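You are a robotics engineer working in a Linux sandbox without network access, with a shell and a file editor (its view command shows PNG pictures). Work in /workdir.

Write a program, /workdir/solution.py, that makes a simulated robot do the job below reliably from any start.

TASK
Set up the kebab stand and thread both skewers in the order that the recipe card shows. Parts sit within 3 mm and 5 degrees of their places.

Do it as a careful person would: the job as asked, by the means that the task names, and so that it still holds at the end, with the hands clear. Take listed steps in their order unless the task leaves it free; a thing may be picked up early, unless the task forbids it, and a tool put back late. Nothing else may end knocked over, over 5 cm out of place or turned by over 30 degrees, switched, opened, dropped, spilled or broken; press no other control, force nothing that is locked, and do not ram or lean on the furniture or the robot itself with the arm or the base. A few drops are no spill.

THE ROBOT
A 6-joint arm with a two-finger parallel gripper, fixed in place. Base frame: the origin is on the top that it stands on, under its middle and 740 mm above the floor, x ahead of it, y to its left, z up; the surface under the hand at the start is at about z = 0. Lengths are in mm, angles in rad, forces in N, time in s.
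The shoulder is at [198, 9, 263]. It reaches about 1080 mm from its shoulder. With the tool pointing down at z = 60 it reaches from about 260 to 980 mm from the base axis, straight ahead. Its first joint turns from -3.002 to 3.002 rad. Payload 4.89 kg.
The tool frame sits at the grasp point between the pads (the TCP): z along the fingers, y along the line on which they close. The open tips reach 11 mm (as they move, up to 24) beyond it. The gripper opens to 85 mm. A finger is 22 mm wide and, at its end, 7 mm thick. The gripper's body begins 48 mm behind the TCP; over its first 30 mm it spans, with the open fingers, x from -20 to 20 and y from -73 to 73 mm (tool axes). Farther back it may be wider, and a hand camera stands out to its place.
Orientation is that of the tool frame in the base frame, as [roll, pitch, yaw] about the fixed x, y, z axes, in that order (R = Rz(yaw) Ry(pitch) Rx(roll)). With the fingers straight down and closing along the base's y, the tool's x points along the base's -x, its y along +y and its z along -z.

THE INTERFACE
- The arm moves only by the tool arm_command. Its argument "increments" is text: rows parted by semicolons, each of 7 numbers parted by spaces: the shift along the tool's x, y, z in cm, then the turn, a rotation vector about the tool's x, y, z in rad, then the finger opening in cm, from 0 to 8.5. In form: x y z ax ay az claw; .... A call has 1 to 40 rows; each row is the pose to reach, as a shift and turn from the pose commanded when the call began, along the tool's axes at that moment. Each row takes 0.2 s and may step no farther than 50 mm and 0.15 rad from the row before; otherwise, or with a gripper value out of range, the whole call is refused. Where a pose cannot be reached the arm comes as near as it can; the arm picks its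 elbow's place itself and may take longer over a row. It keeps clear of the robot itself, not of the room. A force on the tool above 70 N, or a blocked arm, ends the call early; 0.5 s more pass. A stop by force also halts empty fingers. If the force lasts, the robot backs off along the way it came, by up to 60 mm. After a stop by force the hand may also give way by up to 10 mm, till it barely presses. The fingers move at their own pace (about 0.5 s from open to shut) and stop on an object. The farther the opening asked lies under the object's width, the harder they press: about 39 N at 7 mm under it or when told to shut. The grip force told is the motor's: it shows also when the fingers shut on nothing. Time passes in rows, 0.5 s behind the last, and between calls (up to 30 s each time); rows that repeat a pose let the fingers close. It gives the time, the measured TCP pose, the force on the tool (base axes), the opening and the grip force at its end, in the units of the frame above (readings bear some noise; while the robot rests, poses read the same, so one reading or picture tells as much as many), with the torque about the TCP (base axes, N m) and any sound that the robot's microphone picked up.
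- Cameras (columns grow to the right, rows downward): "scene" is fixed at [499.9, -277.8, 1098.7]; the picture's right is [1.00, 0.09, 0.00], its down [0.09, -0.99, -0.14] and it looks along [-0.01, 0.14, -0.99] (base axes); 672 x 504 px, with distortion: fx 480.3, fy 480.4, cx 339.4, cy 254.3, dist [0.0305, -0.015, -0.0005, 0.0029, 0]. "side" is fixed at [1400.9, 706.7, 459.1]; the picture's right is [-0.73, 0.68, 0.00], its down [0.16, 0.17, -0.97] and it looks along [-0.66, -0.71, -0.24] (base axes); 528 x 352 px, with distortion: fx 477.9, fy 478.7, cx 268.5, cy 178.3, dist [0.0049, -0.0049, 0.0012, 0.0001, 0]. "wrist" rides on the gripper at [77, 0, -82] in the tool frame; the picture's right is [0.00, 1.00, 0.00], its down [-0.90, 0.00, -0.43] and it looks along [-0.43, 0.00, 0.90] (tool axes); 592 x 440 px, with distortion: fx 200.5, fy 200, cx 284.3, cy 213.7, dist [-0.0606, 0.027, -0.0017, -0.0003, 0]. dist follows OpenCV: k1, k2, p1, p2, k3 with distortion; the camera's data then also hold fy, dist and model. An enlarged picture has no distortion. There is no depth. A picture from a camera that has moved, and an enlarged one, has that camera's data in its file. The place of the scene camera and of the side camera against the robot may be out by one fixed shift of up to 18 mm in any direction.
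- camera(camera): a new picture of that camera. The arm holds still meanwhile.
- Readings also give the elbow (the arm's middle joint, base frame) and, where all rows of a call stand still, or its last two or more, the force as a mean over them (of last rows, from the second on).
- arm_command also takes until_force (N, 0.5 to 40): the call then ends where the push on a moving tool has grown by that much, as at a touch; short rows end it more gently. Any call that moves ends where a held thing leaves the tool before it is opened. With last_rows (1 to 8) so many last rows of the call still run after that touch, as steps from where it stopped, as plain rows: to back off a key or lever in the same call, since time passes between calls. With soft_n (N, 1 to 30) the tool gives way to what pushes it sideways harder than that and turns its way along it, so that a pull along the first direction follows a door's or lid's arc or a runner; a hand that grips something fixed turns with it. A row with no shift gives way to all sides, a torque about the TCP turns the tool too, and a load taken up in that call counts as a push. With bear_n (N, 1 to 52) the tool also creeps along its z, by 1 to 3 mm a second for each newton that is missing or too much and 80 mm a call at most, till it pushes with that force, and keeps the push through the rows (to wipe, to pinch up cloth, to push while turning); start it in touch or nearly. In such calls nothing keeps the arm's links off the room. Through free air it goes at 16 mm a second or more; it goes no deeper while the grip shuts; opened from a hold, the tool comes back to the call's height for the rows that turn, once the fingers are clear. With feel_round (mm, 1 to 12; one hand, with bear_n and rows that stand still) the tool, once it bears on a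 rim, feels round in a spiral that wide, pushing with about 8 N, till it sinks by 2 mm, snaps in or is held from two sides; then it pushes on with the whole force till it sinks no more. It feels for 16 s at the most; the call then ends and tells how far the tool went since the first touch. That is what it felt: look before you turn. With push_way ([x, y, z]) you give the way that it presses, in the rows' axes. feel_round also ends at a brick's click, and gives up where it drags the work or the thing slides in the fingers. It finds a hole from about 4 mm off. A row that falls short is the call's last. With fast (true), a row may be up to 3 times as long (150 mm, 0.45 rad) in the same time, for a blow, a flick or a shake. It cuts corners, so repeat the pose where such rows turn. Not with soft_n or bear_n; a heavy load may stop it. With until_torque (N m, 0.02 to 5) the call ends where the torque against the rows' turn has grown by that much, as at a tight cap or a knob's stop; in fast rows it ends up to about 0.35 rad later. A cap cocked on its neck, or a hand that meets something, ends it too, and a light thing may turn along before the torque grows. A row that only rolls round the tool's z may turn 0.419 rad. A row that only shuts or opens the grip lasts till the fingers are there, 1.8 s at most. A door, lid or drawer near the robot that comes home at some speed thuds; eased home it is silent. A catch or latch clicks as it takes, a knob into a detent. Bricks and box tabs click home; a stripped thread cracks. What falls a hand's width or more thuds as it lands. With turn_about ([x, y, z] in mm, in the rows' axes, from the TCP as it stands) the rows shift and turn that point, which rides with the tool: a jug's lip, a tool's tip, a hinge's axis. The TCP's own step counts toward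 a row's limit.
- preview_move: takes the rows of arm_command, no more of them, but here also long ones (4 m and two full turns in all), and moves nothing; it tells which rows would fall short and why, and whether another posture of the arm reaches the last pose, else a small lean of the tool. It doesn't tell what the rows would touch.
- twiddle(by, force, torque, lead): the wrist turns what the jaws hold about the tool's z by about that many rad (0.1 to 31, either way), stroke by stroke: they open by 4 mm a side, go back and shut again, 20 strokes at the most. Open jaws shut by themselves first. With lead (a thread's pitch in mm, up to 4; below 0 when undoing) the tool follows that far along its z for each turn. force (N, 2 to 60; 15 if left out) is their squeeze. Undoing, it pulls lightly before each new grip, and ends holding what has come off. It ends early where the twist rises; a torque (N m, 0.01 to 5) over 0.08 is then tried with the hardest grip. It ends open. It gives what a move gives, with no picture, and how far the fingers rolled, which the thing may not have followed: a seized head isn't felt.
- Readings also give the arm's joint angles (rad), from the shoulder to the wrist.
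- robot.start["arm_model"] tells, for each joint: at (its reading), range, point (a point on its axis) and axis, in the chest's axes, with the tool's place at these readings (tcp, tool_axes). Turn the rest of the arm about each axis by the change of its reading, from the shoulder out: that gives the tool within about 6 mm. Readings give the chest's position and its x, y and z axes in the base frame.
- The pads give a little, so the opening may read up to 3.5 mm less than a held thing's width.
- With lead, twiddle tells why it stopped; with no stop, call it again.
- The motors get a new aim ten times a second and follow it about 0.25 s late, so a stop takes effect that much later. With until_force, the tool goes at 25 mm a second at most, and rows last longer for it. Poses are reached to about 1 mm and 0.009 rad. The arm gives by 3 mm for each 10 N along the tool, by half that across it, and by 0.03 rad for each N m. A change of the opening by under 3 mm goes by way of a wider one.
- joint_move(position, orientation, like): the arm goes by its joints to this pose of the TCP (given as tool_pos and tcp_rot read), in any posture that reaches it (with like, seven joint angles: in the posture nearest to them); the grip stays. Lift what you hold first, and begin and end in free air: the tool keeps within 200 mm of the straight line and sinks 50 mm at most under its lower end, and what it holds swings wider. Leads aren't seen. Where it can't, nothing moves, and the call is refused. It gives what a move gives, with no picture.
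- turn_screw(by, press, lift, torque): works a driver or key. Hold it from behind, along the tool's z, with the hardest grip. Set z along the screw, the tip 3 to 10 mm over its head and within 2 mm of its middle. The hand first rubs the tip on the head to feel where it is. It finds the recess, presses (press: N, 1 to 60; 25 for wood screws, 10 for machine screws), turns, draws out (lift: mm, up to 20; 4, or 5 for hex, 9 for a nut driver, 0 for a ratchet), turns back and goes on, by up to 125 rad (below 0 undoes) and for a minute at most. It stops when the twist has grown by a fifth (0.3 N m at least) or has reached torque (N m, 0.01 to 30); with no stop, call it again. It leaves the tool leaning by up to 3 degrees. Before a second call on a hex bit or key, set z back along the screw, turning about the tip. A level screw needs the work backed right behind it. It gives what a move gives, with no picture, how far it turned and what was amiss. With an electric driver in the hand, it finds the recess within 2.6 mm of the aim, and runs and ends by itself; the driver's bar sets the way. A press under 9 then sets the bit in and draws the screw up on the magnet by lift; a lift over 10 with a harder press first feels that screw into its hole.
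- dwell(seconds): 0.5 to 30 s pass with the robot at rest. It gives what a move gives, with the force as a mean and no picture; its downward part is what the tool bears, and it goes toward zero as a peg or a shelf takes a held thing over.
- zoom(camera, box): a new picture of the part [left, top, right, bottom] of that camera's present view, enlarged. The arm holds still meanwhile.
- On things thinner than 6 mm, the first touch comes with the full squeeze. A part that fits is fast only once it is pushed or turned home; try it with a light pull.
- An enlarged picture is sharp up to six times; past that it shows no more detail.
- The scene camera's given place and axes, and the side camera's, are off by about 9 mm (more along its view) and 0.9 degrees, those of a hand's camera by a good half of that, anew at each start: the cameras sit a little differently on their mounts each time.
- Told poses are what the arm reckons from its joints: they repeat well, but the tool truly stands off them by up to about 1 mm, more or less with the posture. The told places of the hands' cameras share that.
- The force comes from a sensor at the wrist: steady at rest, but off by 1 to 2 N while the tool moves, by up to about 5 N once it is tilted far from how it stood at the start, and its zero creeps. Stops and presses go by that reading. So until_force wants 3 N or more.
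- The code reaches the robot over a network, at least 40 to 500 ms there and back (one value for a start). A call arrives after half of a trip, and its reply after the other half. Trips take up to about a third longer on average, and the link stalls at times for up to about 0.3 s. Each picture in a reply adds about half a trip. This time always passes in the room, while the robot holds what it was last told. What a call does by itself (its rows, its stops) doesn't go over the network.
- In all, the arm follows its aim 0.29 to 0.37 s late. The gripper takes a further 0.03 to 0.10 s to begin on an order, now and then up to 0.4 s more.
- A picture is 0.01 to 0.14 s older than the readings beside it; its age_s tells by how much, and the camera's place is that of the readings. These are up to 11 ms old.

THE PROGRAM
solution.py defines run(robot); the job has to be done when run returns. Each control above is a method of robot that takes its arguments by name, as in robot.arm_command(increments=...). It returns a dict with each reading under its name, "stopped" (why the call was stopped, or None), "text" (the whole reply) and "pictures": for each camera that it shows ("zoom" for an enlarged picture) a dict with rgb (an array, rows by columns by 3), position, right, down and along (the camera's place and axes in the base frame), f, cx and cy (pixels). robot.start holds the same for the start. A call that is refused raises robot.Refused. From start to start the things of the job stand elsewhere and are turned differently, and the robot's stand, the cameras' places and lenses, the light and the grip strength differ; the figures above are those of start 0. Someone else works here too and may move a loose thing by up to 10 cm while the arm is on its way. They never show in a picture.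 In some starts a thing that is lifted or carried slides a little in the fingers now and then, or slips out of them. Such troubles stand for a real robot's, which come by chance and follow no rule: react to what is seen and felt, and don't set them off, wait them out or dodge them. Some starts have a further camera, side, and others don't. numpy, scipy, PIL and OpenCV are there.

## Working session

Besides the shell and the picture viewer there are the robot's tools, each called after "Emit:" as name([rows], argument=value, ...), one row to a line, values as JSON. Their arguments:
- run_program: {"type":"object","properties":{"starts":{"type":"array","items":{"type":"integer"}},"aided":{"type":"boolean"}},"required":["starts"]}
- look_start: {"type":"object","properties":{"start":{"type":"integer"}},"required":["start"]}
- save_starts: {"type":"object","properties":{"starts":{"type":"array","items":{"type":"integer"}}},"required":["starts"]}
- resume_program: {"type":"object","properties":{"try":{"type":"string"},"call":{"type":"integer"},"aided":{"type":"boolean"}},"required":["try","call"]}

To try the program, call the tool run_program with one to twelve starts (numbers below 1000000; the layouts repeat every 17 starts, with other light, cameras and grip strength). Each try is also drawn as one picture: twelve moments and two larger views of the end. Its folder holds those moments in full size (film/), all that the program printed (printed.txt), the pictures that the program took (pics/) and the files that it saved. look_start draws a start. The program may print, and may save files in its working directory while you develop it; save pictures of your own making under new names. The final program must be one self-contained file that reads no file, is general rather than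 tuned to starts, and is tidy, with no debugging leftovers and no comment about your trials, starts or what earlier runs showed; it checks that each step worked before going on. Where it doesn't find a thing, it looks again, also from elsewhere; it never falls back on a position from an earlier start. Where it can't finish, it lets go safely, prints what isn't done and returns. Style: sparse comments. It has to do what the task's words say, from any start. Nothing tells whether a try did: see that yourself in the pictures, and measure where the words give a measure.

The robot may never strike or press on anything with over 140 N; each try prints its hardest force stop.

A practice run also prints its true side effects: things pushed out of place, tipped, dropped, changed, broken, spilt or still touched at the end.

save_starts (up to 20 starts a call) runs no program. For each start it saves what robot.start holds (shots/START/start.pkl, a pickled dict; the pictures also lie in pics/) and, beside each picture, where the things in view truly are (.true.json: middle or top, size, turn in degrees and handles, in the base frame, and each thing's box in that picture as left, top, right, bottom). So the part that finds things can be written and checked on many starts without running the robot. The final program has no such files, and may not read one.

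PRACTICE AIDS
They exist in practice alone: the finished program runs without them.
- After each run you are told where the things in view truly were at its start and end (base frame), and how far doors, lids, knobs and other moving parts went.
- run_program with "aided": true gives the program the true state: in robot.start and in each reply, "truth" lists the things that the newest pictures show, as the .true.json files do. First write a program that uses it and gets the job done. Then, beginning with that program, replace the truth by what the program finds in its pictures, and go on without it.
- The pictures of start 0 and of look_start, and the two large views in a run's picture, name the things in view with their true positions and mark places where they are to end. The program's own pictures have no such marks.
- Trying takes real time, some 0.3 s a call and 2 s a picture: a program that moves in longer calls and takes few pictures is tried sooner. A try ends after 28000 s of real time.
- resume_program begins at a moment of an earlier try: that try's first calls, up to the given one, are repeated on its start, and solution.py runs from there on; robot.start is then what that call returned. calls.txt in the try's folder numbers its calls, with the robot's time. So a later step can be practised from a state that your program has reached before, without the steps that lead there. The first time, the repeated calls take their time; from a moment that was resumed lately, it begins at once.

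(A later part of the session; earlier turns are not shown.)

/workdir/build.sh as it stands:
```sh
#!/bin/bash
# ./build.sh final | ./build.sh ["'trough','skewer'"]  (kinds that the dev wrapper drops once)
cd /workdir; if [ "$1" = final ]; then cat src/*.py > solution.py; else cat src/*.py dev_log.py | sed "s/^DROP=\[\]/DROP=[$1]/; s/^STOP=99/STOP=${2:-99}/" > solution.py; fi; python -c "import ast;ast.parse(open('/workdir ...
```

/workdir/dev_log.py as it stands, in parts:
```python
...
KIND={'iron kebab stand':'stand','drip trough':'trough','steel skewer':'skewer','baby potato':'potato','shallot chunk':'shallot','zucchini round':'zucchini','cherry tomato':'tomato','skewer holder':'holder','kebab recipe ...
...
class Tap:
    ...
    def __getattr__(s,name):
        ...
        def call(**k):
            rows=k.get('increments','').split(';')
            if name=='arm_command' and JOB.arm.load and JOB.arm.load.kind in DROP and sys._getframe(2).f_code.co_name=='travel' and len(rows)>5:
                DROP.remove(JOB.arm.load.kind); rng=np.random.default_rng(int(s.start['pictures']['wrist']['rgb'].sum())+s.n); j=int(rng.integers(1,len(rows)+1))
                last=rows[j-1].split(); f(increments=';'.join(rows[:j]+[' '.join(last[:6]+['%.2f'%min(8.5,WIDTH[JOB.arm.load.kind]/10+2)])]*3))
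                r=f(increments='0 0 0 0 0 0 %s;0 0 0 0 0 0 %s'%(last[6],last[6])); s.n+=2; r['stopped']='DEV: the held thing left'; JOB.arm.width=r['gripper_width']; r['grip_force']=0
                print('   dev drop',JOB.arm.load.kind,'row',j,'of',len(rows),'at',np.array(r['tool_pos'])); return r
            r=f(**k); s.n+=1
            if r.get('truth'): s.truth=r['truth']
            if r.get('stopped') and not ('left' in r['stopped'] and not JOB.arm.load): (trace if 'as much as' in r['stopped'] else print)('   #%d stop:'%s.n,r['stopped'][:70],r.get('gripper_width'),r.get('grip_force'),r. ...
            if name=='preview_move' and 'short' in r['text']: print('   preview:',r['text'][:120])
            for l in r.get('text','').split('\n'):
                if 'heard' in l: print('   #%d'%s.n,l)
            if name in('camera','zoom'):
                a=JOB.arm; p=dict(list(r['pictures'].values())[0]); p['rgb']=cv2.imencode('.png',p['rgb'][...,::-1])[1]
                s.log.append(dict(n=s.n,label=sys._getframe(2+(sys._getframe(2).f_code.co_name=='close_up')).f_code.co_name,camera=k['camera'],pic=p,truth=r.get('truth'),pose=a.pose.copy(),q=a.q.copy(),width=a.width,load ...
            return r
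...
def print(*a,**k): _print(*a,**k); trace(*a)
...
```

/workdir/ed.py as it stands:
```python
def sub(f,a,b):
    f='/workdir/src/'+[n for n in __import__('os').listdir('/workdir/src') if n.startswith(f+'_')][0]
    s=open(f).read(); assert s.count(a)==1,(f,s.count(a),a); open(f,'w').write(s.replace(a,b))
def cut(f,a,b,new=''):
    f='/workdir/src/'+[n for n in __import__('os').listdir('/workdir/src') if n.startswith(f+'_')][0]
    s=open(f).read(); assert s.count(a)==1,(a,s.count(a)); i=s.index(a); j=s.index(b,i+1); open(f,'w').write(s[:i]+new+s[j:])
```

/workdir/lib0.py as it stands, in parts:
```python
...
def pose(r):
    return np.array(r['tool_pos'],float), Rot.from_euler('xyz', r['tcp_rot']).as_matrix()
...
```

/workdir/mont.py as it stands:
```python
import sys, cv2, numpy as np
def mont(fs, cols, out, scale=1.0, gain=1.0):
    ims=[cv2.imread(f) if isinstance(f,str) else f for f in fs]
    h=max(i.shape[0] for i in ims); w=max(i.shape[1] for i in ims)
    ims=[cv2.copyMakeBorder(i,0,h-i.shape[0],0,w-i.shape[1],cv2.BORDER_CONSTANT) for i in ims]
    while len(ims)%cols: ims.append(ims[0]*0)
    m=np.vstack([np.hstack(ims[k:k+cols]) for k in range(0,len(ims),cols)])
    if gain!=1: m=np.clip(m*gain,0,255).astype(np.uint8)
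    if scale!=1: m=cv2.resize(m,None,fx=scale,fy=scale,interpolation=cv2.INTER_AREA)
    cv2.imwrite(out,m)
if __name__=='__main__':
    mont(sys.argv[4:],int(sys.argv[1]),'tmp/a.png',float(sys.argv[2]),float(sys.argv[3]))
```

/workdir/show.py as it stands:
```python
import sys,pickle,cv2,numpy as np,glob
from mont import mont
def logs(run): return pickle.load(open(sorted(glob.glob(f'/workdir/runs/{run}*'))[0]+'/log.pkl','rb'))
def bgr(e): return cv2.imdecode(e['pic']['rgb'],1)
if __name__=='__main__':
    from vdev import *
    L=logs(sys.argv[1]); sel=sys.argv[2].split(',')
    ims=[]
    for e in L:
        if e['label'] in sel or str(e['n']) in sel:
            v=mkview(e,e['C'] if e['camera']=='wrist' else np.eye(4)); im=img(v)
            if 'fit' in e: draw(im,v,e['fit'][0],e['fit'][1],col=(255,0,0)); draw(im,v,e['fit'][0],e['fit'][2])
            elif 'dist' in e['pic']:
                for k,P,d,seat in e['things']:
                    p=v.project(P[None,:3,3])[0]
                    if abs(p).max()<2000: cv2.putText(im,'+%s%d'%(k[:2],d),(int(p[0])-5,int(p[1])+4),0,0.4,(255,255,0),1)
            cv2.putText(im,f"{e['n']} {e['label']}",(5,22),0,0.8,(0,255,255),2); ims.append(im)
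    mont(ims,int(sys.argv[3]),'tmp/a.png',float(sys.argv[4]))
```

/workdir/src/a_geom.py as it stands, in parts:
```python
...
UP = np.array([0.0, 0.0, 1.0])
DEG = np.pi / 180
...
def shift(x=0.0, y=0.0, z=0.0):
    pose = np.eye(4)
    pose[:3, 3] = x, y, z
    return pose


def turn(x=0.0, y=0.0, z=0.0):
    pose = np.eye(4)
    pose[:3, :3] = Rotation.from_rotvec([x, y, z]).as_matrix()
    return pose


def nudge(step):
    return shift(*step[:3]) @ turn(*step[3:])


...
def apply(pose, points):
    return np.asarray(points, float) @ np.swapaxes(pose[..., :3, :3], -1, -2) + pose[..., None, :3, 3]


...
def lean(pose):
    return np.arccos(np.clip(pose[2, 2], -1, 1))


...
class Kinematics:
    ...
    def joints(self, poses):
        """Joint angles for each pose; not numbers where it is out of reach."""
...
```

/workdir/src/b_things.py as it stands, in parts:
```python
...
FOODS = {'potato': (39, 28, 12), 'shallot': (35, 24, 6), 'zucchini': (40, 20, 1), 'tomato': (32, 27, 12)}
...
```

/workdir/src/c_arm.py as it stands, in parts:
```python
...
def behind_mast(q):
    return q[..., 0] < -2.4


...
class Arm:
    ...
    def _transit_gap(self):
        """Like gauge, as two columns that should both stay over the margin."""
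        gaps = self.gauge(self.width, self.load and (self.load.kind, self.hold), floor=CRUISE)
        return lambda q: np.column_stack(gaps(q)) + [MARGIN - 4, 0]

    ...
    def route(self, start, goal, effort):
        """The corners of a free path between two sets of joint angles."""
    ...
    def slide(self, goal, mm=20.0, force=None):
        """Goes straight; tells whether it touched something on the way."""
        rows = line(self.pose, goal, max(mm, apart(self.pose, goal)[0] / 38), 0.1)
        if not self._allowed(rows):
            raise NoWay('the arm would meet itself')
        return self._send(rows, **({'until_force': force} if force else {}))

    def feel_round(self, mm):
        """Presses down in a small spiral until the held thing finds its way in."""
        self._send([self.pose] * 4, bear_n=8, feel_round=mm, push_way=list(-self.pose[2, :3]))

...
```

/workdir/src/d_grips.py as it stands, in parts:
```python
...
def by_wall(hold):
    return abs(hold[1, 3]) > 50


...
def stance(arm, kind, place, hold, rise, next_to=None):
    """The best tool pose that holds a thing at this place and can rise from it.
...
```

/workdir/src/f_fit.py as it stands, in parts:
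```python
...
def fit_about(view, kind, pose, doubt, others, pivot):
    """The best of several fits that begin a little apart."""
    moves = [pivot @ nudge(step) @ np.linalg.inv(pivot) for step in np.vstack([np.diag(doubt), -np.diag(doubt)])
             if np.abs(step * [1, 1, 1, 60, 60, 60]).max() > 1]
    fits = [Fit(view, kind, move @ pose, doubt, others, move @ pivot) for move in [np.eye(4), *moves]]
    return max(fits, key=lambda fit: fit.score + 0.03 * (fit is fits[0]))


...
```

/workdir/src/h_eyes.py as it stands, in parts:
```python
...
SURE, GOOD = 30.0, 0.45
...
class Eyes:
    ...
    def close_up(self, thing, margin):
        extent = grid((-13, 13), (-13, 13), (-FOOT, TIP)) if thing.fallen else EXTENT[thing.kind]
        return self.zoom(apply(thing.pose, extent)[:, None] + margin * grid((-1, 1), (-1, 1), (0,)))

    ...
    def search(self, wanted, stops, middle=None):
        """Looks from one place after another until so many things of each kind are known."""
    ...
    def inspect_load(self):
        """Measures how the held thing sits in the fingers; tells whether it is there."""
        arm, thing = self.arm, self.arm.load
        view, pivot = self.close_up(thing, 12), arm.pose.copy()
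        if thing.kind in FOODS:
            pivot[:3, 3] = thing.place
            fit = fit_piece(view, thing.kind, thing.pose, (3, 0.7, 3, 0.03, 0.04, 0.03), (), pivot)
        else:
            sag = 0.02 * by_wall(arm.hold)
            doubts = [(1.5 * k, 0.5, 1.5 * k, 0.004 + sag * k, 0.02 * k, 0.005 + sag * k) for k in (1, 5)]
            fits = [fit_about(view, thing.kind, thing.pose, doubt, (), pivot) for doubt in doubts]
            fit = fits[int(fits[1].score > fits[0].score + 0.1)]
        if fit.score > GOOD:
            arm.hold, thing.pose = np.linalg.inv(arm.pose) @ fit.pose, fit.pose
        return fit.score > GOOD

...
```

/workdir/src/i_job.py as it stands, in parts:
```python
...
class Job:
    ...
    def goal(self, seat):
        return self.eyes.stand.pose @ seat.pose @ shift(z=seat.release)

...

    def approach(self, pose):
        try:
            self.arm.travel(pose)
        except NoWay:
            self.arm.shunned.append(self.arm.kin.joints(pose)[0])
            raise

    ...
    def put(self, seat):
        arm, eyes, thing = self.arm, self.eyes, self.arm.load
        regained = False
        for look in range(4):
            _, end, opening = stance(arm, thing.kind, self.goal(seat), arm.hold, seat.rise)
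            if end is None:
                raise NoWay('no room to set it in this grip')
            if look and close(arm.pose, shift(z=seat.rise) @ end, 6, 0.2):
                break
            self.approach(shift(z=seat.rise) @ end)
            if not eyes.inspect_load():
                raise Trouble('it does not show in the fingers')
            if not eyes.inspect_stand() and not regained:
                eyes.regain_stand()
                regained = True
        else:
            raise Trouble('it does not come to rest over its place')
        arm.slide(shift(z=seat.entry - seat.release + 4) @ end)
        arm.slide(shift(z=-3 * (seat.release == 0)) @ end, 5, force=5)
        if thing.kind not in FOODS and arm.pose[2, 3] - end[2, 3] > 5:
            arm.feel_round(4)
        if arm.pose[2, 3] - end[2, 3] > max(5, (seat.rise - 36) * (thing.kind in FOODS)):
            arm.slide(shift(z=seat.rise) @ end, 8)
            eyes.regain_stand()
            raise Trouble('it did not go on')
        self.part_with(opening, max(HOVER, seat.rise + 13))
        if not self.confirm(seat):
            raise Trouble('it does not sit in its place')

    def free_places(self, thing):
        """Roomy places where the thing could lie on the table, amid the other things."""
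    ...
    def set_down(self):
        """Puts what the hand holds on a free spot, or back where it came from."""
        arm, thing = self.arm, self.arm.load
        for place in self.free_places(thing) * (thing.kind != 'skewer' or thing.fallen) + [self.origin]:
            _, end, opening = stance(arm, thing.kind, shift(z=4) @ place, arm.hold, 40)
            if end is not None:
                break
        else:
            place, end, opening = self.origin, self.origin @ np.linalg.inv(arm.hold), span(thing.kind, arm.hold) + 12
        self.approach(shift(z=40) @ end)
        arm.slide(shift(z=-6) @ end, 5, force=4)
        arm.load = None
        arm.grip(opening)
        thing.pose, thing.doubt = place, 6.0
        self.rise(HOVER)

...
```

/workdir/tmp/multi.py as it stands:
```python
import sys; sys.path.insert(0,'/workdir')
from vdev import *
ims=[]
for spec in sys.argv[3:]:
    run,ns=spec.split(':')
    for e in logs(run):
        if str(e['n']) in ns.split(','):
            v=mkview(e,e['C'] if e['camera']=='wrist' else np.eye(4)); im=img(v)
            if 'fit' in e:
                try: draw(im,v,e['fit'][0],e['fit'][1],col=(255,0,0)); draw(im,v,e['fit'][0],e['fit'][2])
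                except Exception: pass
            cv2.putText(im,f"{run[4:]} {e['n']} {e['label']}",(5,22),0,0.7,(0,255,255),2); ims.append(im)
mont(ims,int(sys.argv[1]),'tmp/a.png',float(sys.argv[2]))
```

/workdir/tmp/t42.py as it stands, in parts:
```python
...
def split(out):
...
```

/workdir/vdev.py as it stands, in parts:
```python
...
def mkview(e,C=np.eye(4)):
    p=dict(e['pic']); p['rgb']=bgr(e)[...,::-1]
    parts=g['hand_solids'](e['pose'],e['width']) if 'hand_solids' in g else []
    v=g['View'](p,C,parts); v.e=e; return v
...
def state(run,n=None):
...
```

Emit:
run_program(starts=[27,44,61], aided=true)

```text
start 27: the program ran to its end; ended at 778 s after 361 calls; force stops 0; side effects: none; picture: runs/039_start27/film.png
truly, at the start (base frame, mm): iron kebab stand middle [147.0, -284.0, 18.0], turned 140.0 degrees; drip trough middle [-82.0, -353.0, 9.0], turned 43.0 degrees; steel skewer middle [-164.0, -242.0, 77.0], turned 133.0 degrees; baby potato middle [34.0, -616.0, 14.0], turned 125.0 degrees; shallot chunk middle [82.0, -573.0, 12.0], turned -68.0 degrees; zucchini round middle [121.0, -660.0, 20.0], turned 70.0 degrees; cherry tomato middle [231.0, -818.0, 14.0], turned -101.0 degrees; steel skewer middle [-223.0, -296.0, 77.0], turned 133.0 degrees; baby potato middle [299.0, -619.0, 24.0], turned -32.0 degrees; shallot chunk middle [45.0, -504.0, 12.0], turned 92.0 degrees; zucchini round middle [334.0, -566.0, 20.0], turned 51.0 degrees; cherry tomato middle [79.0, -403.0, 14.0], turned 52.0 degrees
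truly, at the end (base frame, mm): iron kebab stand middle [147.0, -284.0, 18.0], turned 140.0 degrees; drip trough middle [147.0, -284.0, 21.0], turned -41.0 degrees; steel skewer middle [109.0, -251.0, 87.0], turned -155.0 degrees; baby potato middle [109.0, -252.0, 53.0], turned 32.0 degrees; shallot chunk middle [184.0, -316.0, 79.0], turned -129.0 degrees; zucchini round middle [109.0, -251.0, 101.0], turned -51.0 degrees; cherry tomato middle [185.0, -316.0, 125.0], turned -90.0 degrees; steel skewer middle [184.0, -316.0, 87.0], turned -178.0 degrees; baby potato middle [185.0, -317.0, 53.0], turned -86.0 degrees; shallot chunk middle [108.0, -252.0, 79.0], turned 28.0 degrees; zucchini round middle [185.0, -316.0, 101.0], turned 33.0 degrees; cherry tomato middle [109.0, -251.0, 125.0], turned 6.0 degrees; skewer holder middle [-193.0, -269.0, 13.0], turned 132.0 degrees
   preview: would fall short: row 13, 14, 15, 16, 17, 18, 19, 20 (row 13: the arm would meet the robot's body; short by 23.0 mm and 
   preview: would fall short: row 9, 10, 11, 12, 19, 20, 21, 22 (row 9: the arm would meet the robot's body; short by 19.0 mm and 0.
   preview: would fall short: row 4, 5, 6, 7, 8, 9, 10, 11, 12, 13, 14, 15, 16, 17, 18, 19, 20, 21, 22, 23 (row 4: the arm would mee
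   preview: would fall short: row 20, 21 (row 20: the arm would meet the robot's body; short by 7.0 mm and 0.052 rad; no clear postu
   preview: would fall short: row 16, 17, 18, 19, 20, 21, 22, 23 (row 16: the arm would meet the robot's body; short by 6.0 mm and 0
   preview: would fall short: row 18, 19, 20, 21, 22, 23, 24 (row 18: the arm would meet the robot's body; short by 23.0 mm and 0.07
skewer: the arm cannot get there
 #315 inspect tomato FAIL 0.08/84 moved [-0.1  0.8 -0. ] lean 0 err [-53.4 -42.3   0.5] tilt 0 
tomato: it is not where it was
 #318 inspect tomato FAIL 0.39/84 moved [ 2.  -1.5  0.4] lean 50 err [-11.   -5.6   0.1] tilt 0 
tomato: it is not where it was
real 1020 calls 361

start 44: the program ran to its end; ended at 566 s after 283 calls; force stops 0; side effects: none; picture: runs/039_start44/film.png
truly, at the start (base frame, mm): iron kebab stand middle [147.0, -284.0, 18.0], turned 140.0 degrees; drip trough middle [-82.0, -353.0, 9.0], turned 43.0 degrees; steel skewer middle [-164.0, -242.0, 77.0], turned 133.0 degrees; baby potato middle [34.0, -616.0, 14.0], turned 125.0 degrees; shallot chunk middle [82.0, -573.0, 12.0], turned -68.0 degrees; zucchini round middle [121.0, -660.0, 20.0], turned 70.0 degrees; cherry tomato middle [231.0, -818.0, 14.0], turned -101.0 degrees; steel skewer middle [-223.0, -296.0, 77.0], turned 133.0 degrees; baby potato middle [299.0, -619.0, 24.0], turned -32.0 degrees; shallot chunk middle [45.0, -504.0, 12.0], turned 92.0 degrees; zucchini round middle [335.0, -566.0, 20.0], turned 51.0 degrees; cherry tomato middle [79.0, -403.0, 14.0], turned 52.0 degrees
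truly, at the end (base frame, mm): iron kebab stand middle [147.0, -284.0, 18.0], turned 140.0 degrees; drip trough middle [147.0, -283.0, 21.0], turned -41.0 degrees; steel skewer middle [108.0, -251.0, 87.0], turned 108.0 degrees; baby potato middle [107.0, -252.0, 53.0], turned 33.0 degrees; shallot chunk middle [184.0, -316.0, 79.0], turned -119.0 degrees; zucchini round middle [184.0, -316.0, 101.0], turned 62.0 degrees; cherry tomato middle [108.0, -251.0, 125.0], turned 173.0 degrees; steel skewer middle [185.0, -316.0, 87.0], turned -178.0 degrees; baby potato middle [185.0, -315.0, 53.0], turned -79.0 degrees; shallot chunk middle [109.0, -252.0, 79.0], turned 27.0 degrees; zucchini round middle [108.0, -251.0, 101.0], turned 165.0 degrees; cherry tomato middle [185.0, -316.0, 125.0], turned 25.0 degrees; skewer holder middle [-194.0, -269.0, 13.0], turned 133.0 degrees
   preview: would fall short: row 2 (row 2: the arm would meet the robot's body; short by 15.0 mm and 0.07 rad; another posture of t
   preview: would fall short: row 1 (row 1: the arm would meet the robot's body; short by 16.0 mm and 0.035 rad; another posture of 
real 761 calls 283

start 61: the program ran to its end; ended at 628 s after 184 calls; force stops 0; side effects: none; picture: runs/039_start61/film.png
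truly, at the start (base frame, mm): iron kebab stand middle [147.0, -284.0, 18.0], turned 140.0 degrees; drip trough middle [-82.0, -353.0, 9.0], turned 43.0 degrees; steel skewer middle [-164.0, -242.0, 77.0], turned 133.0 degrees; baby potato middle [34.0, -616.0, 14.0], turned 125.0 degrees; shallot chunk middle [82.0, -573.0, 12.0], turned -68.0 degrees; zucchini round middle [121.0, -660.0, 20.0], turned 70.0 degrees; cherry tomato middle [231.0, -818.0, 14.0], turned -101.0 degrees; steel skewer middle [-223.0, -296.0, 77.0], turned 133.0 degrees; baby potato middle [299.0, -619.0, 24.0], turned -32.0 degrees; shallot chunk middle [45.0, -504.0, 12.0], turned 92.0 degrees; zucchini round middle [334.0, -566.0, 20.0], turned 51.0 degrees; cherry tomato middle [79.0, -403.0, 14.0], turned 52.0 degrees
truly, at the end (base frame, mm): iron kebab stand middle [147.0, -284.0, 18.0], turned 140.0 degrees; drip trough middle [146.0, -284.0, 21.0], turned -40.0 degrees; steel skewer middle [-255.0, -158.0, 8.0], turned 97.0 degrees; baby potato middle [34.0, -616.0, 14.0], turned 125.0 degrees; shallot chunk middle [82.0, -573.0, 12.0], turned -68.0 degrees; zucchini round middle [121.0, -660.0, 20.0], turned 70.0 degrees; cherry tomato middle [231.0, -818.0, 14.0], turned -101.0 degrees; steel skewer middle [184.0, -316.0, 87.0], turned -177.0 degrees; baby potato middle [299.0, -619.0, 24.0], turned -32.0 degrees; shallot chunk middle [45.0, -504.0, 12.0], turned 92.0 degrees; zucchini round middle [334.0, -566.0, 20.0], turned 51.0 degrees; cherry tomato middle [79.0, -403.0, 14.0], turned 52.0 degrees; skewer holder middle [-194.0, -269.0, 13.0], turned 133.0 degrees
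   preview: would fall short: row 14, 15, 16, 17, 18, 19, 20, 21, 22, 23 (row 14: the arm would meet the robot's body; short by 21.0
   preview: would fall short: row 3, 4, 5, 6, 7, 8, 9, 10, 11, 12, 13, 14, 15, 16, 17, 18, 19, 20, 21, 22, 23, 24 (row 3: the arm wo
   preview: would fall short: row 5, 6, 7, 8, 9, 10, 11, 12, 13, 14, 15, 16 (row 5: the arm would meet the robot's body; short by 27
   preview: would fall short: row 4, 5, 6, 7, 8, 9, 10, 11, 12, 13 (row 4: the arm would meet the robot's body; short by 9.0 mm and 
   preview: would fall short: row 4, 5, 6, 7, 8, 9, 10, 11, 12, 13 (row 4: the arm would meet the robot's body; short by 18.0 mm and
   preview: would fall short: row 5, 6, 7, 8, 9, 10, 11, 12, 13, 14, 15, 16, 17 (row 5: the arm would meet the robot's body; short b
skewer: the arm cannot get there
 #141 inspect skewer FAIL 0.18/88 moved [ 7.7 -1.6  0. ] lean 0 err [-97.8  85.6 -68.4] tilt 95 
 #150 note_fallen lean 95 z 16 err [ 1.9 -0.2 -3.7] tilt 95
skewer: it is not where it was
 #154 inspect skewer ok 0.71/132 moved [-0.2  0.2 -0.1] lean 95 err [ 2.2 -0.4 -3.5] tilt 95 
skewer: no room to take it
 #158 inspect skewer ok 0.70/132 moved [ 0.2  0.1 -0.1] lean 95 err [ 2.  -0.4 -3.5] tilt 95 
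skewer: no room to take it
 #162 inspect skewer ok 0.70/132 moved [-0.1 -0.  -0.1] lean 95 err [ 2.1 -0.4 -3.4] tilt 95 
skewer: no room to take it
 #166 inspect skewer ok 0.71/132 moved [ 0.1  0.1 -0.1] lean 95 err [ 2.  -0.5 -3.3] tilt 95 
skewer: no room to take it
 #170 inspect skewer ok 0.71/132 moved [-0.   0.1 -0.1] lean 95 err [ 2.1 -0.6 -3.2] tilt 95 
skewer: no room to take it
 #174 inspect skewer ok 0.70/132 moved [ 0.4 -0.2 -0.1] lean 95 err [ 1.6 -0.4 -3.1] tilt 95 
skewer: no room to take it
 #178 inspect skewer ok 0.72/132 moved [-0.4  0.1 -0. ] lean 95 err [ 2.  -0.5 -3.1] tilt 95 
skewer: no room to take it
 #182 inspect skewer ok 0.69/132 moved [ 0.  -0.  -0.1] lean 95 err [ 2.  -0.4 -3. ] tilt 95 
skewer: no room to take it
gave up on the skewer
Not done: skewer, potato, potato, shallot, shallot, zucchini, zucchini, tomato, tomato
real 1237 calls 184
```

```bash
cd /workdir; cat tmp/plan_all.txt; grep -n "" runs/039_start61/trace.txt | sed -n 5,32p | cut -c1-200; sed -n 100,142p runs/039_start61/calls.txt | cut -c1-150
```

```text
0 tr c5 t0|sk c4 t0|sk c4 t10 rrt|po c2 t0|po c4 t0|sh c4 t0|sh c6 t0|zu c3 t0|zu c10 t15 rrt|to c3 t0|to c5 t0 24s
1 tr c5 t12|sk c3 t0|sk c4 t10|po c4 t0|po c5 t0|sh c4 t0|sh c7 t0|zu c3 t0|zu c5 t0|to c2 t0|to c3 t0 21s
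2 tr c5 t0|sk c5 t10|sk c7 t36 rrt|po c3 t0|po c3 t0|sh c3 t0|sh c4 t0|zu c5 t15|zu c6 t0|to c2 t0|to c6 t0 31s
3 tr c6 t12|sk c6 t24|sk c6 t24 rrt|po c3 t0|po c5 t0|sh c3 t0|sh c3 t0|zu c4 t0|zu c7 t0|to c5 t0|to c8 t15 36s
4 tr c4 t0|sk c3 t0|sk c4 t12 rrt|po c3 t0|po c7 t0 rrt|sh c4 t0|sh c6 t0|zu c3 t0|zu c6 t0|to c2 t0|to c5 t0 51s
5 tr c8 t24|sk c7 t24|sk c7 t12 rrt|po c3 t0|po c3 t0|sh c5 t0|sh c6 t15|zu c3 t0|zu c7 t0|to c2 t0|to c6 t15 45s
6 tr c6 t0|sk c5 t10|sk c6 t24 rrt|po c4 t0|po c6 t0|sh c4 t0|sh c4 t0|zu c4 t0|zu c6 t0|to c6 t15|to c6 t0 44s
7 tr c5 t0|sk c7 t24|sk c8 t36 rrt|po c3 t0|po c2 t0|sh c3 t0|sh c5 t0|zu c2 t0|zu c4 t0|to c2 t0|to c7 t15 31s
8 tr c5 t0|sk c5 t10|sk c6 t24 rrt|po c5 t0|po c8 t15|sh c4 t0|sh c6 t0|zu c7 t0|zu c8 t15|to c3 t0|to c2 t0 58s
9 tr c4 t0|sk c6 t24 rrt|sk c6 t12 rrt|po c3 t0|po c7 t15|sh c3 t0|sh c14 t60|zu c4 t0|zu c8 t15|to c2 t0|to c7 t15 43s
10 tr c43 t44|sk c24 t10 rrt FAR|sk c27 t24 rrt FAR|po c7 t0 rrt|po c7 t30|sh c5 t15|sh c6 t30|zu c4 t0|zu c8 t15|to c4 t15|to c8 t15 67s
11 tr c7 t12|sk c7 t36|sk c9 t48|po c4 t15|po c6 t15|sh c3 t0|sh c4 t0|zu c4 t0|zu c6 t15|to c2 t0|to c3 t15 36s
12 tr c5 t0|sk c5 t0|sk c8 t10 rrt|po c3 t0|po c6 t15|sh c3 t0|sh c6 t0|zu c3 t0|zu c7 t0|to c2 t0|to c2 t0 24s
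13 tr c5 t0|sk c6 t10|sk c8 t24 rrt|po c3 t0|po c4 t0|sh c3 t0|sh c7 t15|zu c3 t0|zu c3 t0|to c3 t0|to c4 t0 24s
14 tr c6 t0|sk c4 t0|sk c4 t0 rrt|po c2 t0|po c8 t15|sh c4 t0|sh c4 t0|zu c3 t0|zu c3 t0|to c2 t0|to c6 t0 23s
15 tr c8 t0|sk c6 t24|sk c7 t36 rrt|po c2 t0|po c5 t0|sh c2 t0|sh c5 t0|zu c3 t0|zu c3 t0|to c2 t0|to c5 t15 23s
16 tr c5 t0|sk c6 t10|sk c5 t12 rrt|po c3 t0|po c4 t0|sh c5 t0|sh c6 t0|zu c6 t0|zu c7 t0|to c2 t0|to c6 t0 30s
5: #29 inspect trough ok 0.78/161 moved [ 0.3 -1.9  1.2] lean 0 err [ 1.7 -0.1 -0.7] tilt 0 
6: #34 inspect trough ok 0.78/226 moved [0.3 0.3 0.1] lean 0 err [ 1.4 -0.4 -0.8] tilt 0 
7: #39 inspect_load trough ok 0.69/233 moved [-0.2  0.1  0.8] lean 1 err [ 1.9 -0.1 -1.5] tilt 0 grip 3.3 37.0N
8: #44 inspect_load trough ok 0.71/232 moved [-0.4 -0.6 -3.5] lean 3 err [ 2.   0.7 -1.2] tilt 3 grip 3.3 36.9N
9: #45 inspect_stand stand ok 0.89/23 moved [-0.7  0.3  0.3] lean 0 err [ 2.6  0.1 -0.3] tilt 0 
10:   #49 stop: stopped in row 7: the force on the tool changed by as much as was aske 3.3 37.2 [1.9, 2.1, -0.1]
11: #53 sits trough ok 0.78/174 moved [-0.4 -0.1  1.7] lean 0 err [ 2.   0.1 -1.5] tilt 0 
12: #61 inspect skewer ok 0.75/108 moved [-1.2 -0.7  0.1] lean 0 err [ 3.  -0.3  0.4] tilt 0 
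13: #66 inspect skewer ok 0.77/96 moved [-0.1 -0.3 -0. ] lean 0 err [3.2 0.  0.4] tilt 0 
14: #71 inspect_load skewer ok 0.75/48 moved [0.2 0.2 0.4] lean 0 err [ 3.  -0.1 -0.7] tilt 0 grip 4.5 38.3N
15: #77 inspect_load skewer ok 0.75/57 moved [ 0.9  0.6 -0.6] lean 2 err [ 1.6  0.5 -1.3] tilt 1 grip 4.5 38.6N
16: #78 inspect_stand stand ok 0.87/130 moved [0.6 0.2 0.1] lean 0 err [ 1.9 -0.1 -0.1] tilt 0 
17:   #80 stop: stopped in row 6: the force on the tool changed by as much as was aske 4.5 38.7 [0.2, 0.1, 1.3]
18: #83 sits skewer ok 0.74/108 moved [-0.4 -0.4 -0. ] lean 1 err [1.9 1.3 0.5] tilt 0 
19: #92 inspect skewer ok 0.68/89 moved [ 0.5  0.6 -0.2] lean 0 err [0.9 0.1 0.7] tilt 0 
20: #97 inspect skewer ok 0.67/84 moved [ 0.6  0.3 -0.2] lean 0 err [ 0.3 -0.3  0.9] tilt 0 
21: #102 inspect_load skewer ok 0.81/77 moved [-1.  -0.1  1.4] lean 5 err [-3.1 -1.3 -1.2] tilt 0 grip 4.8 38.3N
22:   preview: would fall short: row 14, 15, 16, 17, 18, 19, 20, 21, 22, 23 (row 14: the arm would meet the robot's body; short by 21.0
23:   preview: would fall short: row 3, 4, 5, 6, 7, 8, 9, 10, 11, 12, 13, 14, 15, 16, 17, 18, 19, 20, 21, 22, 23, 24 (row 3: the arm wo
24:   preview: would fall short: row 5, 6, 7, 8, 9, 10, 11, 12, 13, 14, 15, 16 (row 5: the arm would meet the robot's body; short by 27
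25:   preview: would fall short: row 4, 5, 6, 7, 8, 9, 10, 11, 12, 13 (row 4: the arm would meet the robot's body; short by 9.0 mm and 
26:   preview: would fall short: row 4, 5, 6, 7, 8, 9, 10, 11, 12, 13 (row 4: the arm would meet the robot's body; short by 18.0 mm and
27:   preview: would fall short: row 5, 6, 7, 8, 9, 10, 11, 12, 13, 14, 15, 16, 17 (row 5: the arm would meet the robot's body; short b
28:skewer: the arm cannot get there
29:   #135 stop: stopped in row 6: the force on the tool changed by as much as was aske 4.5 38.3 [-0.3, -0.1, 0.8]
30: #141 inspect skewer FAIL 0.18/88 moved [ 7.7 -1.6  0. ] lean 0 err [-97.8  85.6 -68.4] tilt 95 
31: #150 fallen 3 views 0.77/378 lean 95 z 16 err [ 1.9 -0.2 -3.7] tilt 95
32: #150 fallen 3 views 0.77/378 lean 95 z 16 err [ 1.9 -0.2 -3.4] tilt 95
100 219.4 s preview_move
101 220.7 s arm_command
102 220.7 s zoom
103 232.8 s preview_move
104 238.2 s arm_command
105 238.3 s preview_move
106 243.8 s arm_command
107 243.9 s preview_move
108 249.2 s arm_command
109 249.3 s preview_move
110 256.0 s preview_move
111 261.5 s arm_command
112 261.6 s preview_move
113 267.1 s arm_command
114 267.1 s preview_move
115 272.6 s arm_command
116 272.7 s preview_move
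117 278.1 s arm_command
118 278.2 s preview_move
119 283.9 s arm_command
120 283.9 s preview_move
121 284.9 s preview_move
122 287.6 s preview_move
123 288.0 s preview_move
124 289.0 s preview_move
125 290.6 s dwell
126 294.6 s preview_move
127 299.1 s arm_command
128 299.2 s preview_move
129 303.8 s arm_command
130 303.9 s preview_move
131 308.4 s arm_command
132 308.4 s preview_move
133 312.7 s arm_command
134 312.8 s preview_move
135 314.5 s arm_command
136 315.7 s arm_command
137 317.2 s arm_command
138 333.0 s preview_move
139 334.6 s arm_command
140 334.7 s camera
141 335.4 s zoom
142 335.6 s preview_move
```

```bash
cd /workdir; ls runs/039_start61 runs/039_start61/film; grep -h "preview" runs/039_start61/printed.txt | head -2; python tmp/multi.py 3 0.9 039_start61:97,102,71; cat > tmp/t49.py <<'E'
import sys; sys.path.insert(0,'/workdir')
from vdev import *
job,e=state('039_start61',102); arm=job.arm; seat=job.open[2]
k,p0,p1,s=e['fit']; arm.hold=np.linalg.inv(arm.pose)@p1
_,end,op=stance(arm,k,job.goal(seat),arm.hold,seat.rise)
for i in range(3):
    t=time.time(); path=arm.route(arm.q,arm.kin.joints(shift(z=seat.rise)@end)[0],4000); print('%.1fs'%(time.time()-t),len(path))
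    if i==0: print(np.c_[path,arm._transit_gap()(np.array(path))])
    else: print(np.array(path)[:-6])
E
python tmp/t49.py
```

```text
runs/039_start61:
calls.txt
film
film.png
log.pkl
pics
printed.txt
solution.py
trace.txt

runs/039_start61/film:
00_0s.png
01_19s.png
02_49s.png
03_69s.png
04_111s.png
05_156s.png
06_204s.png
07_267s.png
08_316s.png
09_409s.png
10_536s.png
11_628s.png
   preview: would fall short: row 14, 15, 16, 17, 18, 19, 20, 21, 22, 23 (row 14: the arm would meet the robot's body; short by 21.0
   preview: would fall short: row 3, 4, 5, 6, 7, 8, 9, 10, 11, 12, 13, 14, 15, 16, 17, 18, 19, 20, 21, 22, 23, 24 (row 3: the arm wo
10.2s 29
[[ -2.79  -0.01   2.25   1.83   1.5   -2.98  17.2   26.04]
 [ -2.79  -0.01   2.25   1.83   1.5   -2.98  17.2   26.04]
 [ -2.88  -0.01   0.79   1.83   1.5   -2.98  25.95  57.24]
 [ -2.88  -0.01   0.78   1.83   1.5   -2.98  26.37  59.86]
 [ -2.88  -0.01   0.78   1.83   1.5   -2.98  26.37  59.86]
 [ -2.87  -0.01   0.78   1.83   1.49  -2.97  25.34  59.95]
 [ -2.87  -0.01   0.78   1.83   1.49  -2.97  24.35  60.12]
 [ -2.87  -0.01   0.78   1.83   1.48  -2.97  24.17  60.15]
 [ -2.84  -0.04   0.77   1.82   1.43  -2.95  20.63  63.25]
 [ -2.81  -0.06   0.77   1.81   1.37  -2.93  22.95  70.61]
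 [ -2.38  -0.4    1.04   1.27   1.24  -2.68  23.26 274.81]
 [ -2.37  -0.41   1.06   1.26   1.24  -2.68  22.65 274.53]
 [ -2.35  -0.43   1.09   1.22   1.27  -2.66  21.48 273.73]
 [ -2.23  -0.63   1.52   1.06   1.46  -2.43  27.99 262.88]
 [ -2.24  -0.67   1.65   1.14   1.48  -2.35  24.25 260.27]
 [ -2.25  -0.74   1.86   1.3    1.52  -2.22  21.17 255.66]
 [ -2.25  -0.74   1.86   1.3    1.52  -2.22  21.13 255.61]
 [ -2.25  -0.75   1.89   1.33   1.52  -2.21  20.32 255.2 ]
 [ -2.26  -0.75   1.9    1.33   1.52  -2.21  20.34 255.09]
 [ -2.26  -0.75   1.96   1.37   1.52  -2.19  23.24 254.55]
 [ -2.26  -0.76   1.97   1.38   1.52  -2.19  24.89 254.4 ]
 [ -2.36  -0.66   2.34   1.6    1.37  -2.34  29.61 160.64]
 [ -2.36  -0.66   2.34   1.6    1.37  -2.34  29.57 160.33]
 [ -2.4   -0.56   2.52   1.7    1.29  -2.43  20.63  71.77]
 [ -2.41  -0.54   2.55   1.72   1.28  -2.45  20.96  57.17]
 [ -2.41  -0.54   2.55   1.72   1.28  -2.45  21.04  55.93]
 [ -2.41  -0.54   2.55   1.72   1.28  -2.45  21.04  55.93]
 [ -2.44  -0.46   2.64   1.77   1.23  -2.49  24.36  12.01]
 [ -2.44  -0.46   2.64   1.77   1.23  -2.49  24.36  12.  ]]
10.3s 21
[[-2.79 -0.01  2.25  1.83  1.5  -2.98]
 [-2.79 -0.01  2.25  1.83  1.5  -2.98]
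 [-2.81  0.08  0.65  1.19  2.13  2.21]
 [-2.81  0.07  0.6   1.22  2.19  2.4 ]
 [-2.81  0.05  0.54  1.38  2.35  2.56]
 [-2.81  0.05  0.54  1.39  2.35  2.56]
 [-2.49 -0.42  1.17  1.83  1.37  2.56]
 [-2.48 -0.44  1.2   1.84  1.33  2.56]
 [-2.43 -0.53  1.34  1.93  1.23  2.58]
 [-2.41 -0.68  1.64  2.18  1.2   2.64]
 [-2.41 -0.69  1.65  2.18  1.19  2.66]
 [-2.39 -0.81  1.91  1.9   0.99  2.49]
 [-2.38 -0.86  2.03  1.79  0.86  2.23]
 [-2.37 -0.87  2.06  1.76  0.82  2.14]
 [-2.4  -0.72  2.3   1.75  0.95  0.25]]
10.3s 32
[[-2.79 -0.01  2.25  1.83  1.5  -2.98]
 [-2.79 -0.    2.25  1.82  1.5  -2.97]
 [-2.79 -0.    2.23  1.8   1.5  -2.97]
 [-2.83 -0.    1.59  1.38  1.49 -2.94]
 [-2.83 -0.    1.58  1.38  1.49 -2.94]
 [-2.86 -0.03  0.91  1.03  1.48 -2.87]
 [-2.86 -0.03  0.9   1.03  1.48 -2.87]
 [-2.85 -0.04  0.76  1.03  1.47 -2.81]
 [-2.83 -0.06  0.76  1.12  1.47 -2.75]
 [-2.72 -0.12  0.8   1.54  1.45 -2.45]
 [-2.71 -0.12  0.8   1.58  1.45 -2.42]
 [-2.64 -0.16  0.85  1.63  1.41 -2.19]
 [-2.46 -0.25  0.95  1.41  1.29 -1.62]
 [-2.33 -0.32  1.04  1.21  1.19 -1.19]
 [-2.31 -0.33  1.06  1.17  1.18 -1.13]
 [-2.26 -0.38  1.13  1.03  1.13 -0.93]
 [-2.26 -0.39  1.14  1.04  1.13 -0.93]
 [-2.32 -0.6   1.42  1.22  1.18 -0.94]
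 [-2.32 -0.62  1.47  1.26  1.19 -0.94]
 [-2.36 -0.73  1.67  1.45  1.21 -0.96]
 [-2.38 -0.82  1.86  1.65  1.19 -1.01]
 [-2.38 -0.83  1.95  1.78  1.09 -1.11]
 [-2.38 -0.83  1.95  1.78  1.09 -1.11]
 [-2.38 -0.84  2.    1.85  1.04 -1.17]
 [-2.38 -0.84  2.03  1.9   1.   -1.21]
 [-2.38 -0.84  2.05  1.93  0.98 -1.24]]
```

View /workdir/tmp/a.png

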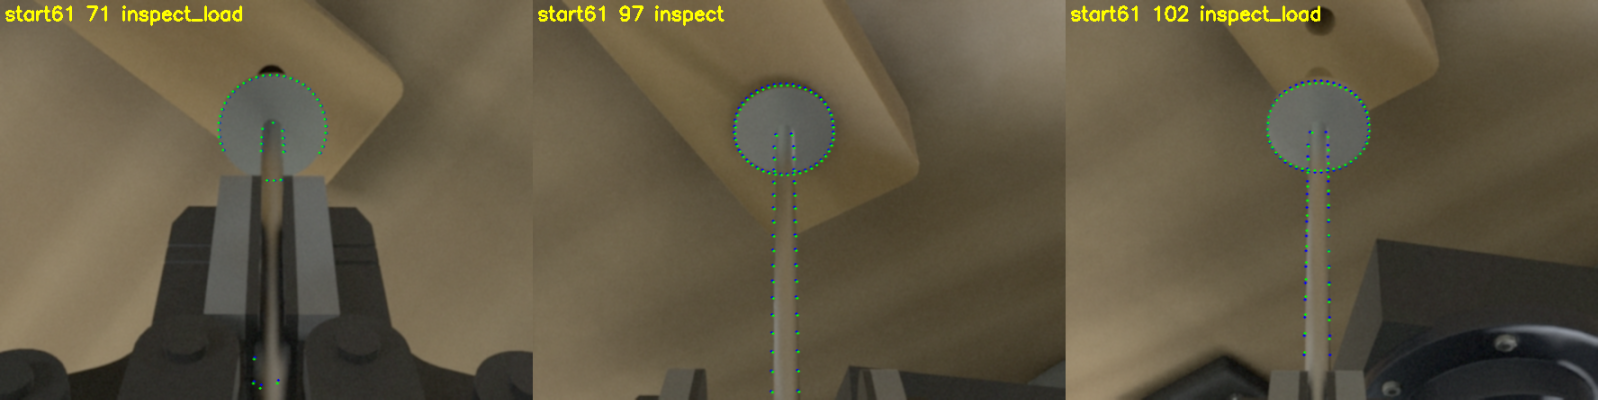

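```bash
cd /workdir; python - <<'E'
from ed import *
sub('c','''    return q[..., 0] < -2.4
''','''    return (q[..., 0] < -2.4) & (np.sin(q[..., 1]) + np.sin(q[..., 1] + q[..., 2]) > 0.5)
''')
E
python tmp/t49.py | head -16; cat > tmp/t50.py <<'E'
import sys; sys.path.insert(0,'/workdir')
from vdev import *
import glob
rows=[]
for d in sorted(glob.glob('runs/03[289]_*')+glob.glob('runs/02[189]_*')):
    run=d.split('/')[1]
    try: L=logs(run)
    except Exception: continue
    for e in L:
        if e['label']!='inspect_load' or e['load']!='skewer' or not e.get('truth') or 'fit' not in e: continue
        k,p0,p1,s=e['fit']; v=mkview(e,e['C'])
        ts=[t for t in e['truth'] if KIND[t['name']]=='skewer']
        if not ts: continue
        t=min(ts,key=lambda t:np.linalg.norm(np.array(t['centre'])-apply(p0,[50.5*UP])[0]))
        if lean(p0)>.5: continue
        out=[]
        for dbt in ((1.5,.5,1.5,.004,.02,.005),(7.5,.5,7.5,.004,.1,.005),(2,.5,7.5,.004,.1,.005)):
            f=fit_about(v,'skewer',p0,dbt,(),e['pose']); out.append((f.score,lean(f.pose)/DEG))
        rows.append((run,e['n'],t['tilt'],out))
def pick(o,j): return o[j] if o[j][0]>o[0][0]+.1 else o[0]
for j in (1,2):
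    err=np.array([abs(pick(o,j)[1]-t) for _,_,t,o in rows]); print(j,len(err),err.mean().round(2),np.sort(err)[-6:])
for r,n,t,o in rows:
    if max(abs(pick(o,j)[1]-t) for j in (1,2))>2 or t>2: print(r,n,t,np.array(o).ravel())
E
python tmp/t50.py
```

```text
0.0s 11
[[ -2.79  -0.01   2.25   1.83   1.5   -2.98  17.2   26.04]
 [ -2.79  -0.     2.26   1.83   1.5   -2.98  17.2   26.04]
 [ -2.87   0.1    1.7    1.54   1.57   0.    49.97 133.61]
 [ -2.87   0.1    1.7    1.54   1.57   0.    49.97 133.61]
 [ -2.87   0.08   1.28   0.74   1.57   0.    33.28 145.51]
 [ -2.87  -0.02   0.42   1.12   1.57   0.    47.63 267.36]
 [ -2.85  -0.1    0.55   1.31   1.57   0.    49.87 255.99]
 [ -1.3   -0.1    0.55   1.31   1.57   0.    84.82 282.83]
 [ -1.3   -0.1    0.55   1.31   1.57   0.    84.82 282.83]
 [ -1.81  -0.05   2.33   1.77   1.68   2.95  34.19  12.  ]
 [ -1.81  -0.05   2.33   1.77   1.68   2.95  34.19  12.  ]]
0.0s 11
[[-2.79 -0.01  2.25  1.83  1.5  -2.98]
 [-2.79 -0.    2.26  1.83  1.5  -2.98]
 [-2.87  0.1   1.7   1.54  1.57  0.  ]
1 122 2.13 [19.98 20.55 20.82 23.35 25.28 36.73]
2 122 1.86 [18.7  19.51 20.86 23.35 24.41 36.73]
021_start40 67 0 [0.7  0.81 0.82 5.99 0.74 2.25]
021_start40 69 6 [0.61 0.33 0.71 4.94 0.65 1.44]
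029_start14 86 4 [0.61 2.11 0.62 3.   0.63 3.02]
029_start15 60 21 [0.14 1.49 0.24 6.11 0.22 5.45]
029_start15 63 21 [0.15 0.18 0.25 2.65 0.26 6.29]
029_start15 66 21 [0.14 0.14 0.24 5.3  0.22 5.98]
029_start3 102 0 [0.65 2.47 0.63 0.16 0.63 3.75]
029_start5 95 0 [ 0.41  0.75  0.51 20.55  0.86  6.32]
029_start9 73 24 [ 0.23  0.65  0.33 14.93  0.29  3.7 ]
029_start9 76 23 [0.25 0.66 0.53 3.02 0.55 4.3 ]
029_start9 79 28 [0.59 0.63 0.79 2.72 0.75 3.59]
029_start9 82 37 [0.77 0.27 0.77 1.01 0.75 2.91]
032_start59 72 0 [0.75 0.28 0.87 5.11 0.81 2.1 ]
032_start59 75 5 [0.79 0.15 0.79 0.49 0.79 0.21]
038_start10 144 5 [0.72 2.92 0.73 5.43 0.74 4.73]
039_start27 101 0 [0.73 0.06 0.84 5.22 0.76 1.71]
039_start61 102 0 [0.7  0.92 0.81 5.48 0.73 2.15]
```

```bash
cd /workdir; python - <<'E'
from ed import *
sub('h','''        view, pivot = self.close_up(thing, 12), arm.pose.copy()
        if thing.kind in FOODS:
            pivot[:3, 3] = thing.place
''','''        view = self.close_up(thing, 12)
        if thing.kind in FOODS:
            pivot = shift(*thing.place - arm.pose[:3, 3]) @ arm.pose
''')
sub('h','''            sag = 0.02 * by_wall(arm.hold)
            doubts = [(1.5 * k, 0.5, 1.5 * k, 0.004 + sag * k, 0.02 * k, 0.005 + sag * k) for k in (1, 5)]
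''','''            pivot, sag = arm.pose @ turn(y=np.arctan2(arm.hold[0, 2], arm.hold[2, 2])), 0.02 * by_wall(arm.hold)
            doubts = [(1.5, 0.5, 1.5 * k, 0.004 + sag * k, 0.02 * k, 0.005 + sag * k) for k in (1, 5)]
''')
E
cat > tmp/t50.py <<'E'
import sys; sys.path.insert(0,'/workdir')
from vdev import *
import glob
rows=[]
for d in sorted(glob.glob('runs/03[1289]_*')+glob.glob('runs/01[89]_*')+glob.glob('runs/02[189]_*')):
    run=d.split('/')[1]
    try: L=logs(run)
    except Exception: continue
    for e in L:
        if e['label']!='inspect_load' or e['load'] not in('skewer','trough') or not e.get('truth') or 'fit' not in e: continue
        k,p0,p1,s=e['fit']; v=mkview(e,e['C']); p0=e['pose']@e['hold']
        ts=[t for t in e['truth'] if KIND[t['name']]==k]; mid=50.5 if k=='skewer' else 8.5
        if not ts: continue
        t=min(ts,key=lambda t:np.linalg.norm(np.array(t['centre'])-apply(p0,[mid*UP])[0]))
        if lean(p0)>.5 or np.linalg.norm(np.array(t['centre'])-apply(p0,[mid*UP])[0])>25: continue
        h=e['hold']; sag=.02*by_wall(h); out=[]
        for new in (0,1):
            pv=e['pose']@turn(y=np.arctan2(h[0,2],h[2,2])*new)
            fs=[fit_about(v,k,p0,(1.5 if new else 1.5*c,.5,1.5*c,.004+sag*c,.02*c,.005+sag*c),(),pv) for c in (1,5)]
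            f=fs[int(fs[1].score>fs[0].score+.1)]; out.append((f.score,lean(f.pose)/DEG,np.linalg.norm(np.array(t['centre'])-apply(f.pose,[mid*UP])[0])))
        rows.append((run,e['n'],k,t['tilt'],np.array(out)))
for kind in ('skewer','trough'):
  for j in (0,1):
    R=[r for r in rows if r[2]==kind and r[4][j,0]>GOOD]; err=np.array([abs(r[4][j,1]-r[3]) for r in R]); print(kind,j,len(err),err.mean().round(2),np.sort(err)[-6:],np.sort([r[4][j,2] for r in R])[-5:])
for r in rows:
    if np.abs(r[4][:,1]-r[3]).max()>2.5 or r[4][:,0].min()<.55: print(*r[:4],r[4].ravel())
E
timeout 560 python tmp/t50.py
```

```text
skewer 0 148 0.63 [2.47 4.85 5.11 5.22 5.48 5.99] [4.75 6.01 6.06 7.54 7.64]
skewer 1 148 0.53 [1.55 1.85 1.88 2.07 4.87 5.57] [4.19 4.2  4.88 5.24 7.63]
trough 0 121 0.36 [0.88 0.93 1.03 1.76 1.76 1.91] [2.41 2.45 2.47 2.96 3.12]
trough 1 121 0.38 [0.99 1.03 1.76 1.77 1.95 2.12] [2.36 2.42 2.45 2.51 3.24]
019_start40 43 trough 0 [0.73 0.54 2.96 0.53 0.99 1.64]
021_start40 67 skewer 0 [0.82 5.99 6.01 0.7  0.8  3.36]
021_start40 69 skewer 6 [0.71 4.94 0.85 0.63 0.43 5.24]
032_start59 72 skewer 0 [0.87 5.11 6.06 0.75 0.27 0.84]
032_start59 75 skewer 5 [0.79 0.15 7.64 0.79 0.13 7.63]
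039_start27 101 skewer 0 [0.84 5.22 7.54 0.73 0.07 1.85]
039_start61 102 skewer 0 [0.81 5.48 3.61 0.7  0.92 1.58]
```

```bash
cd /workdir; python - <<'E'
from ed import *
sub('h','''            pivot, sag = arm.pose @ turn(y=np.arctan2(arm.hold[0, 2], arm.hold[2, 2])), 0.02 * by_wall(arm.hold)
            doubts = [(1.5, 0.5, 1.5 * k, 0.004 + sag * k, 0.02 * k, 0.005 + sag * k) for k in (1, 5)]
            fits = [fit_about(view, thing.kind, thing.pose, doubt, (), pivot) for doubt in doubts]
''','''            pivot, wall = arm.pose @ turn(y=np.arctan2(arm.hold[0, 2], arm.hold[2, 2])), by_wall(arm.hold)
            firm = np.array([1.5, 0.5, 1.5, 0.004 + 0.02 * wall, 0.02, 0.005 + 0.02 * wall])
            slipped = firm * np.where([thing.kind == 'trough', False, True, wall, True, wall], 5, 1)
            fits = [fit_about(view, thing.kind, thing.pose, doubt, (), pivot) for doubt in (firm, slipped)]
''')
sub('i','''        arm.slide(shift(z=-3 * (seat.release == 0)) @ end, 5, force=5)
        if thing.kind not in FOODS and arm.pose[2, 3] - end[2, 3] > 5:
            arm.feel_round(4)
        if arm.pose[2, 3] - end[2, 3] > max(5, (seat.rise - 36) * (thing.kind in FOODS)):
''','''        short = self.lower(end, 3 * (seat.release == 0), thing.kind not in FOODS)
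        if short > max(5, (seat.rise - 36) * (thing.kind in FOODS)):
''')
sub('i','''    def approach(self, pose):''','''    def lower(self, end, beyond, snug):
        """Goes down by feel; tells how far over the end it stays."""
        arm = self.arm
        arm.slide(shift(z=-beyond) @ end, 5, force=5)
        if snug and arm.pose[2, 3] - end[2, 3] > 5:
            arm.feel_round(4)
        return arm.pose[2, 3] - end[2, 3]

    def approach(self, pose):''')
sub('i','''        for place in self.free_places(thing) * (thing.kind != 'skewer' or thing.fallen) + [self.origin]:
''','''        upright = thing.kind == 'skewer' and not thing.fallen
        for place in ([] if upright else self.free_places(thing)) + [self.origin]:
''')
sub('i','''        arm.slide(shift(z=-6) @ end, 5, force=4)
''','''        self.lower(end, 6, upright)
''')
s=open('dev_log.py').read()
s=s.replace("print('   preview:',r['text'][:120])","print('   #%d preview:'%s.n,re.sub(r'(, \\d+)+','..',r['text'])[18:90],'q',np.round(JOB.arm.kin.joints(JOB.arm.pose@nudge(np.array(rows[int(re.search(r'short\\D*(\\d+)',r['text']).group(1))-1].split()[:6],float)*[10,10,10,1,1,1]))[0],2).tolist())")
open('dev_log.py','w').write(s)
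E
./build.sh
```

```text
1742 solution.py
```

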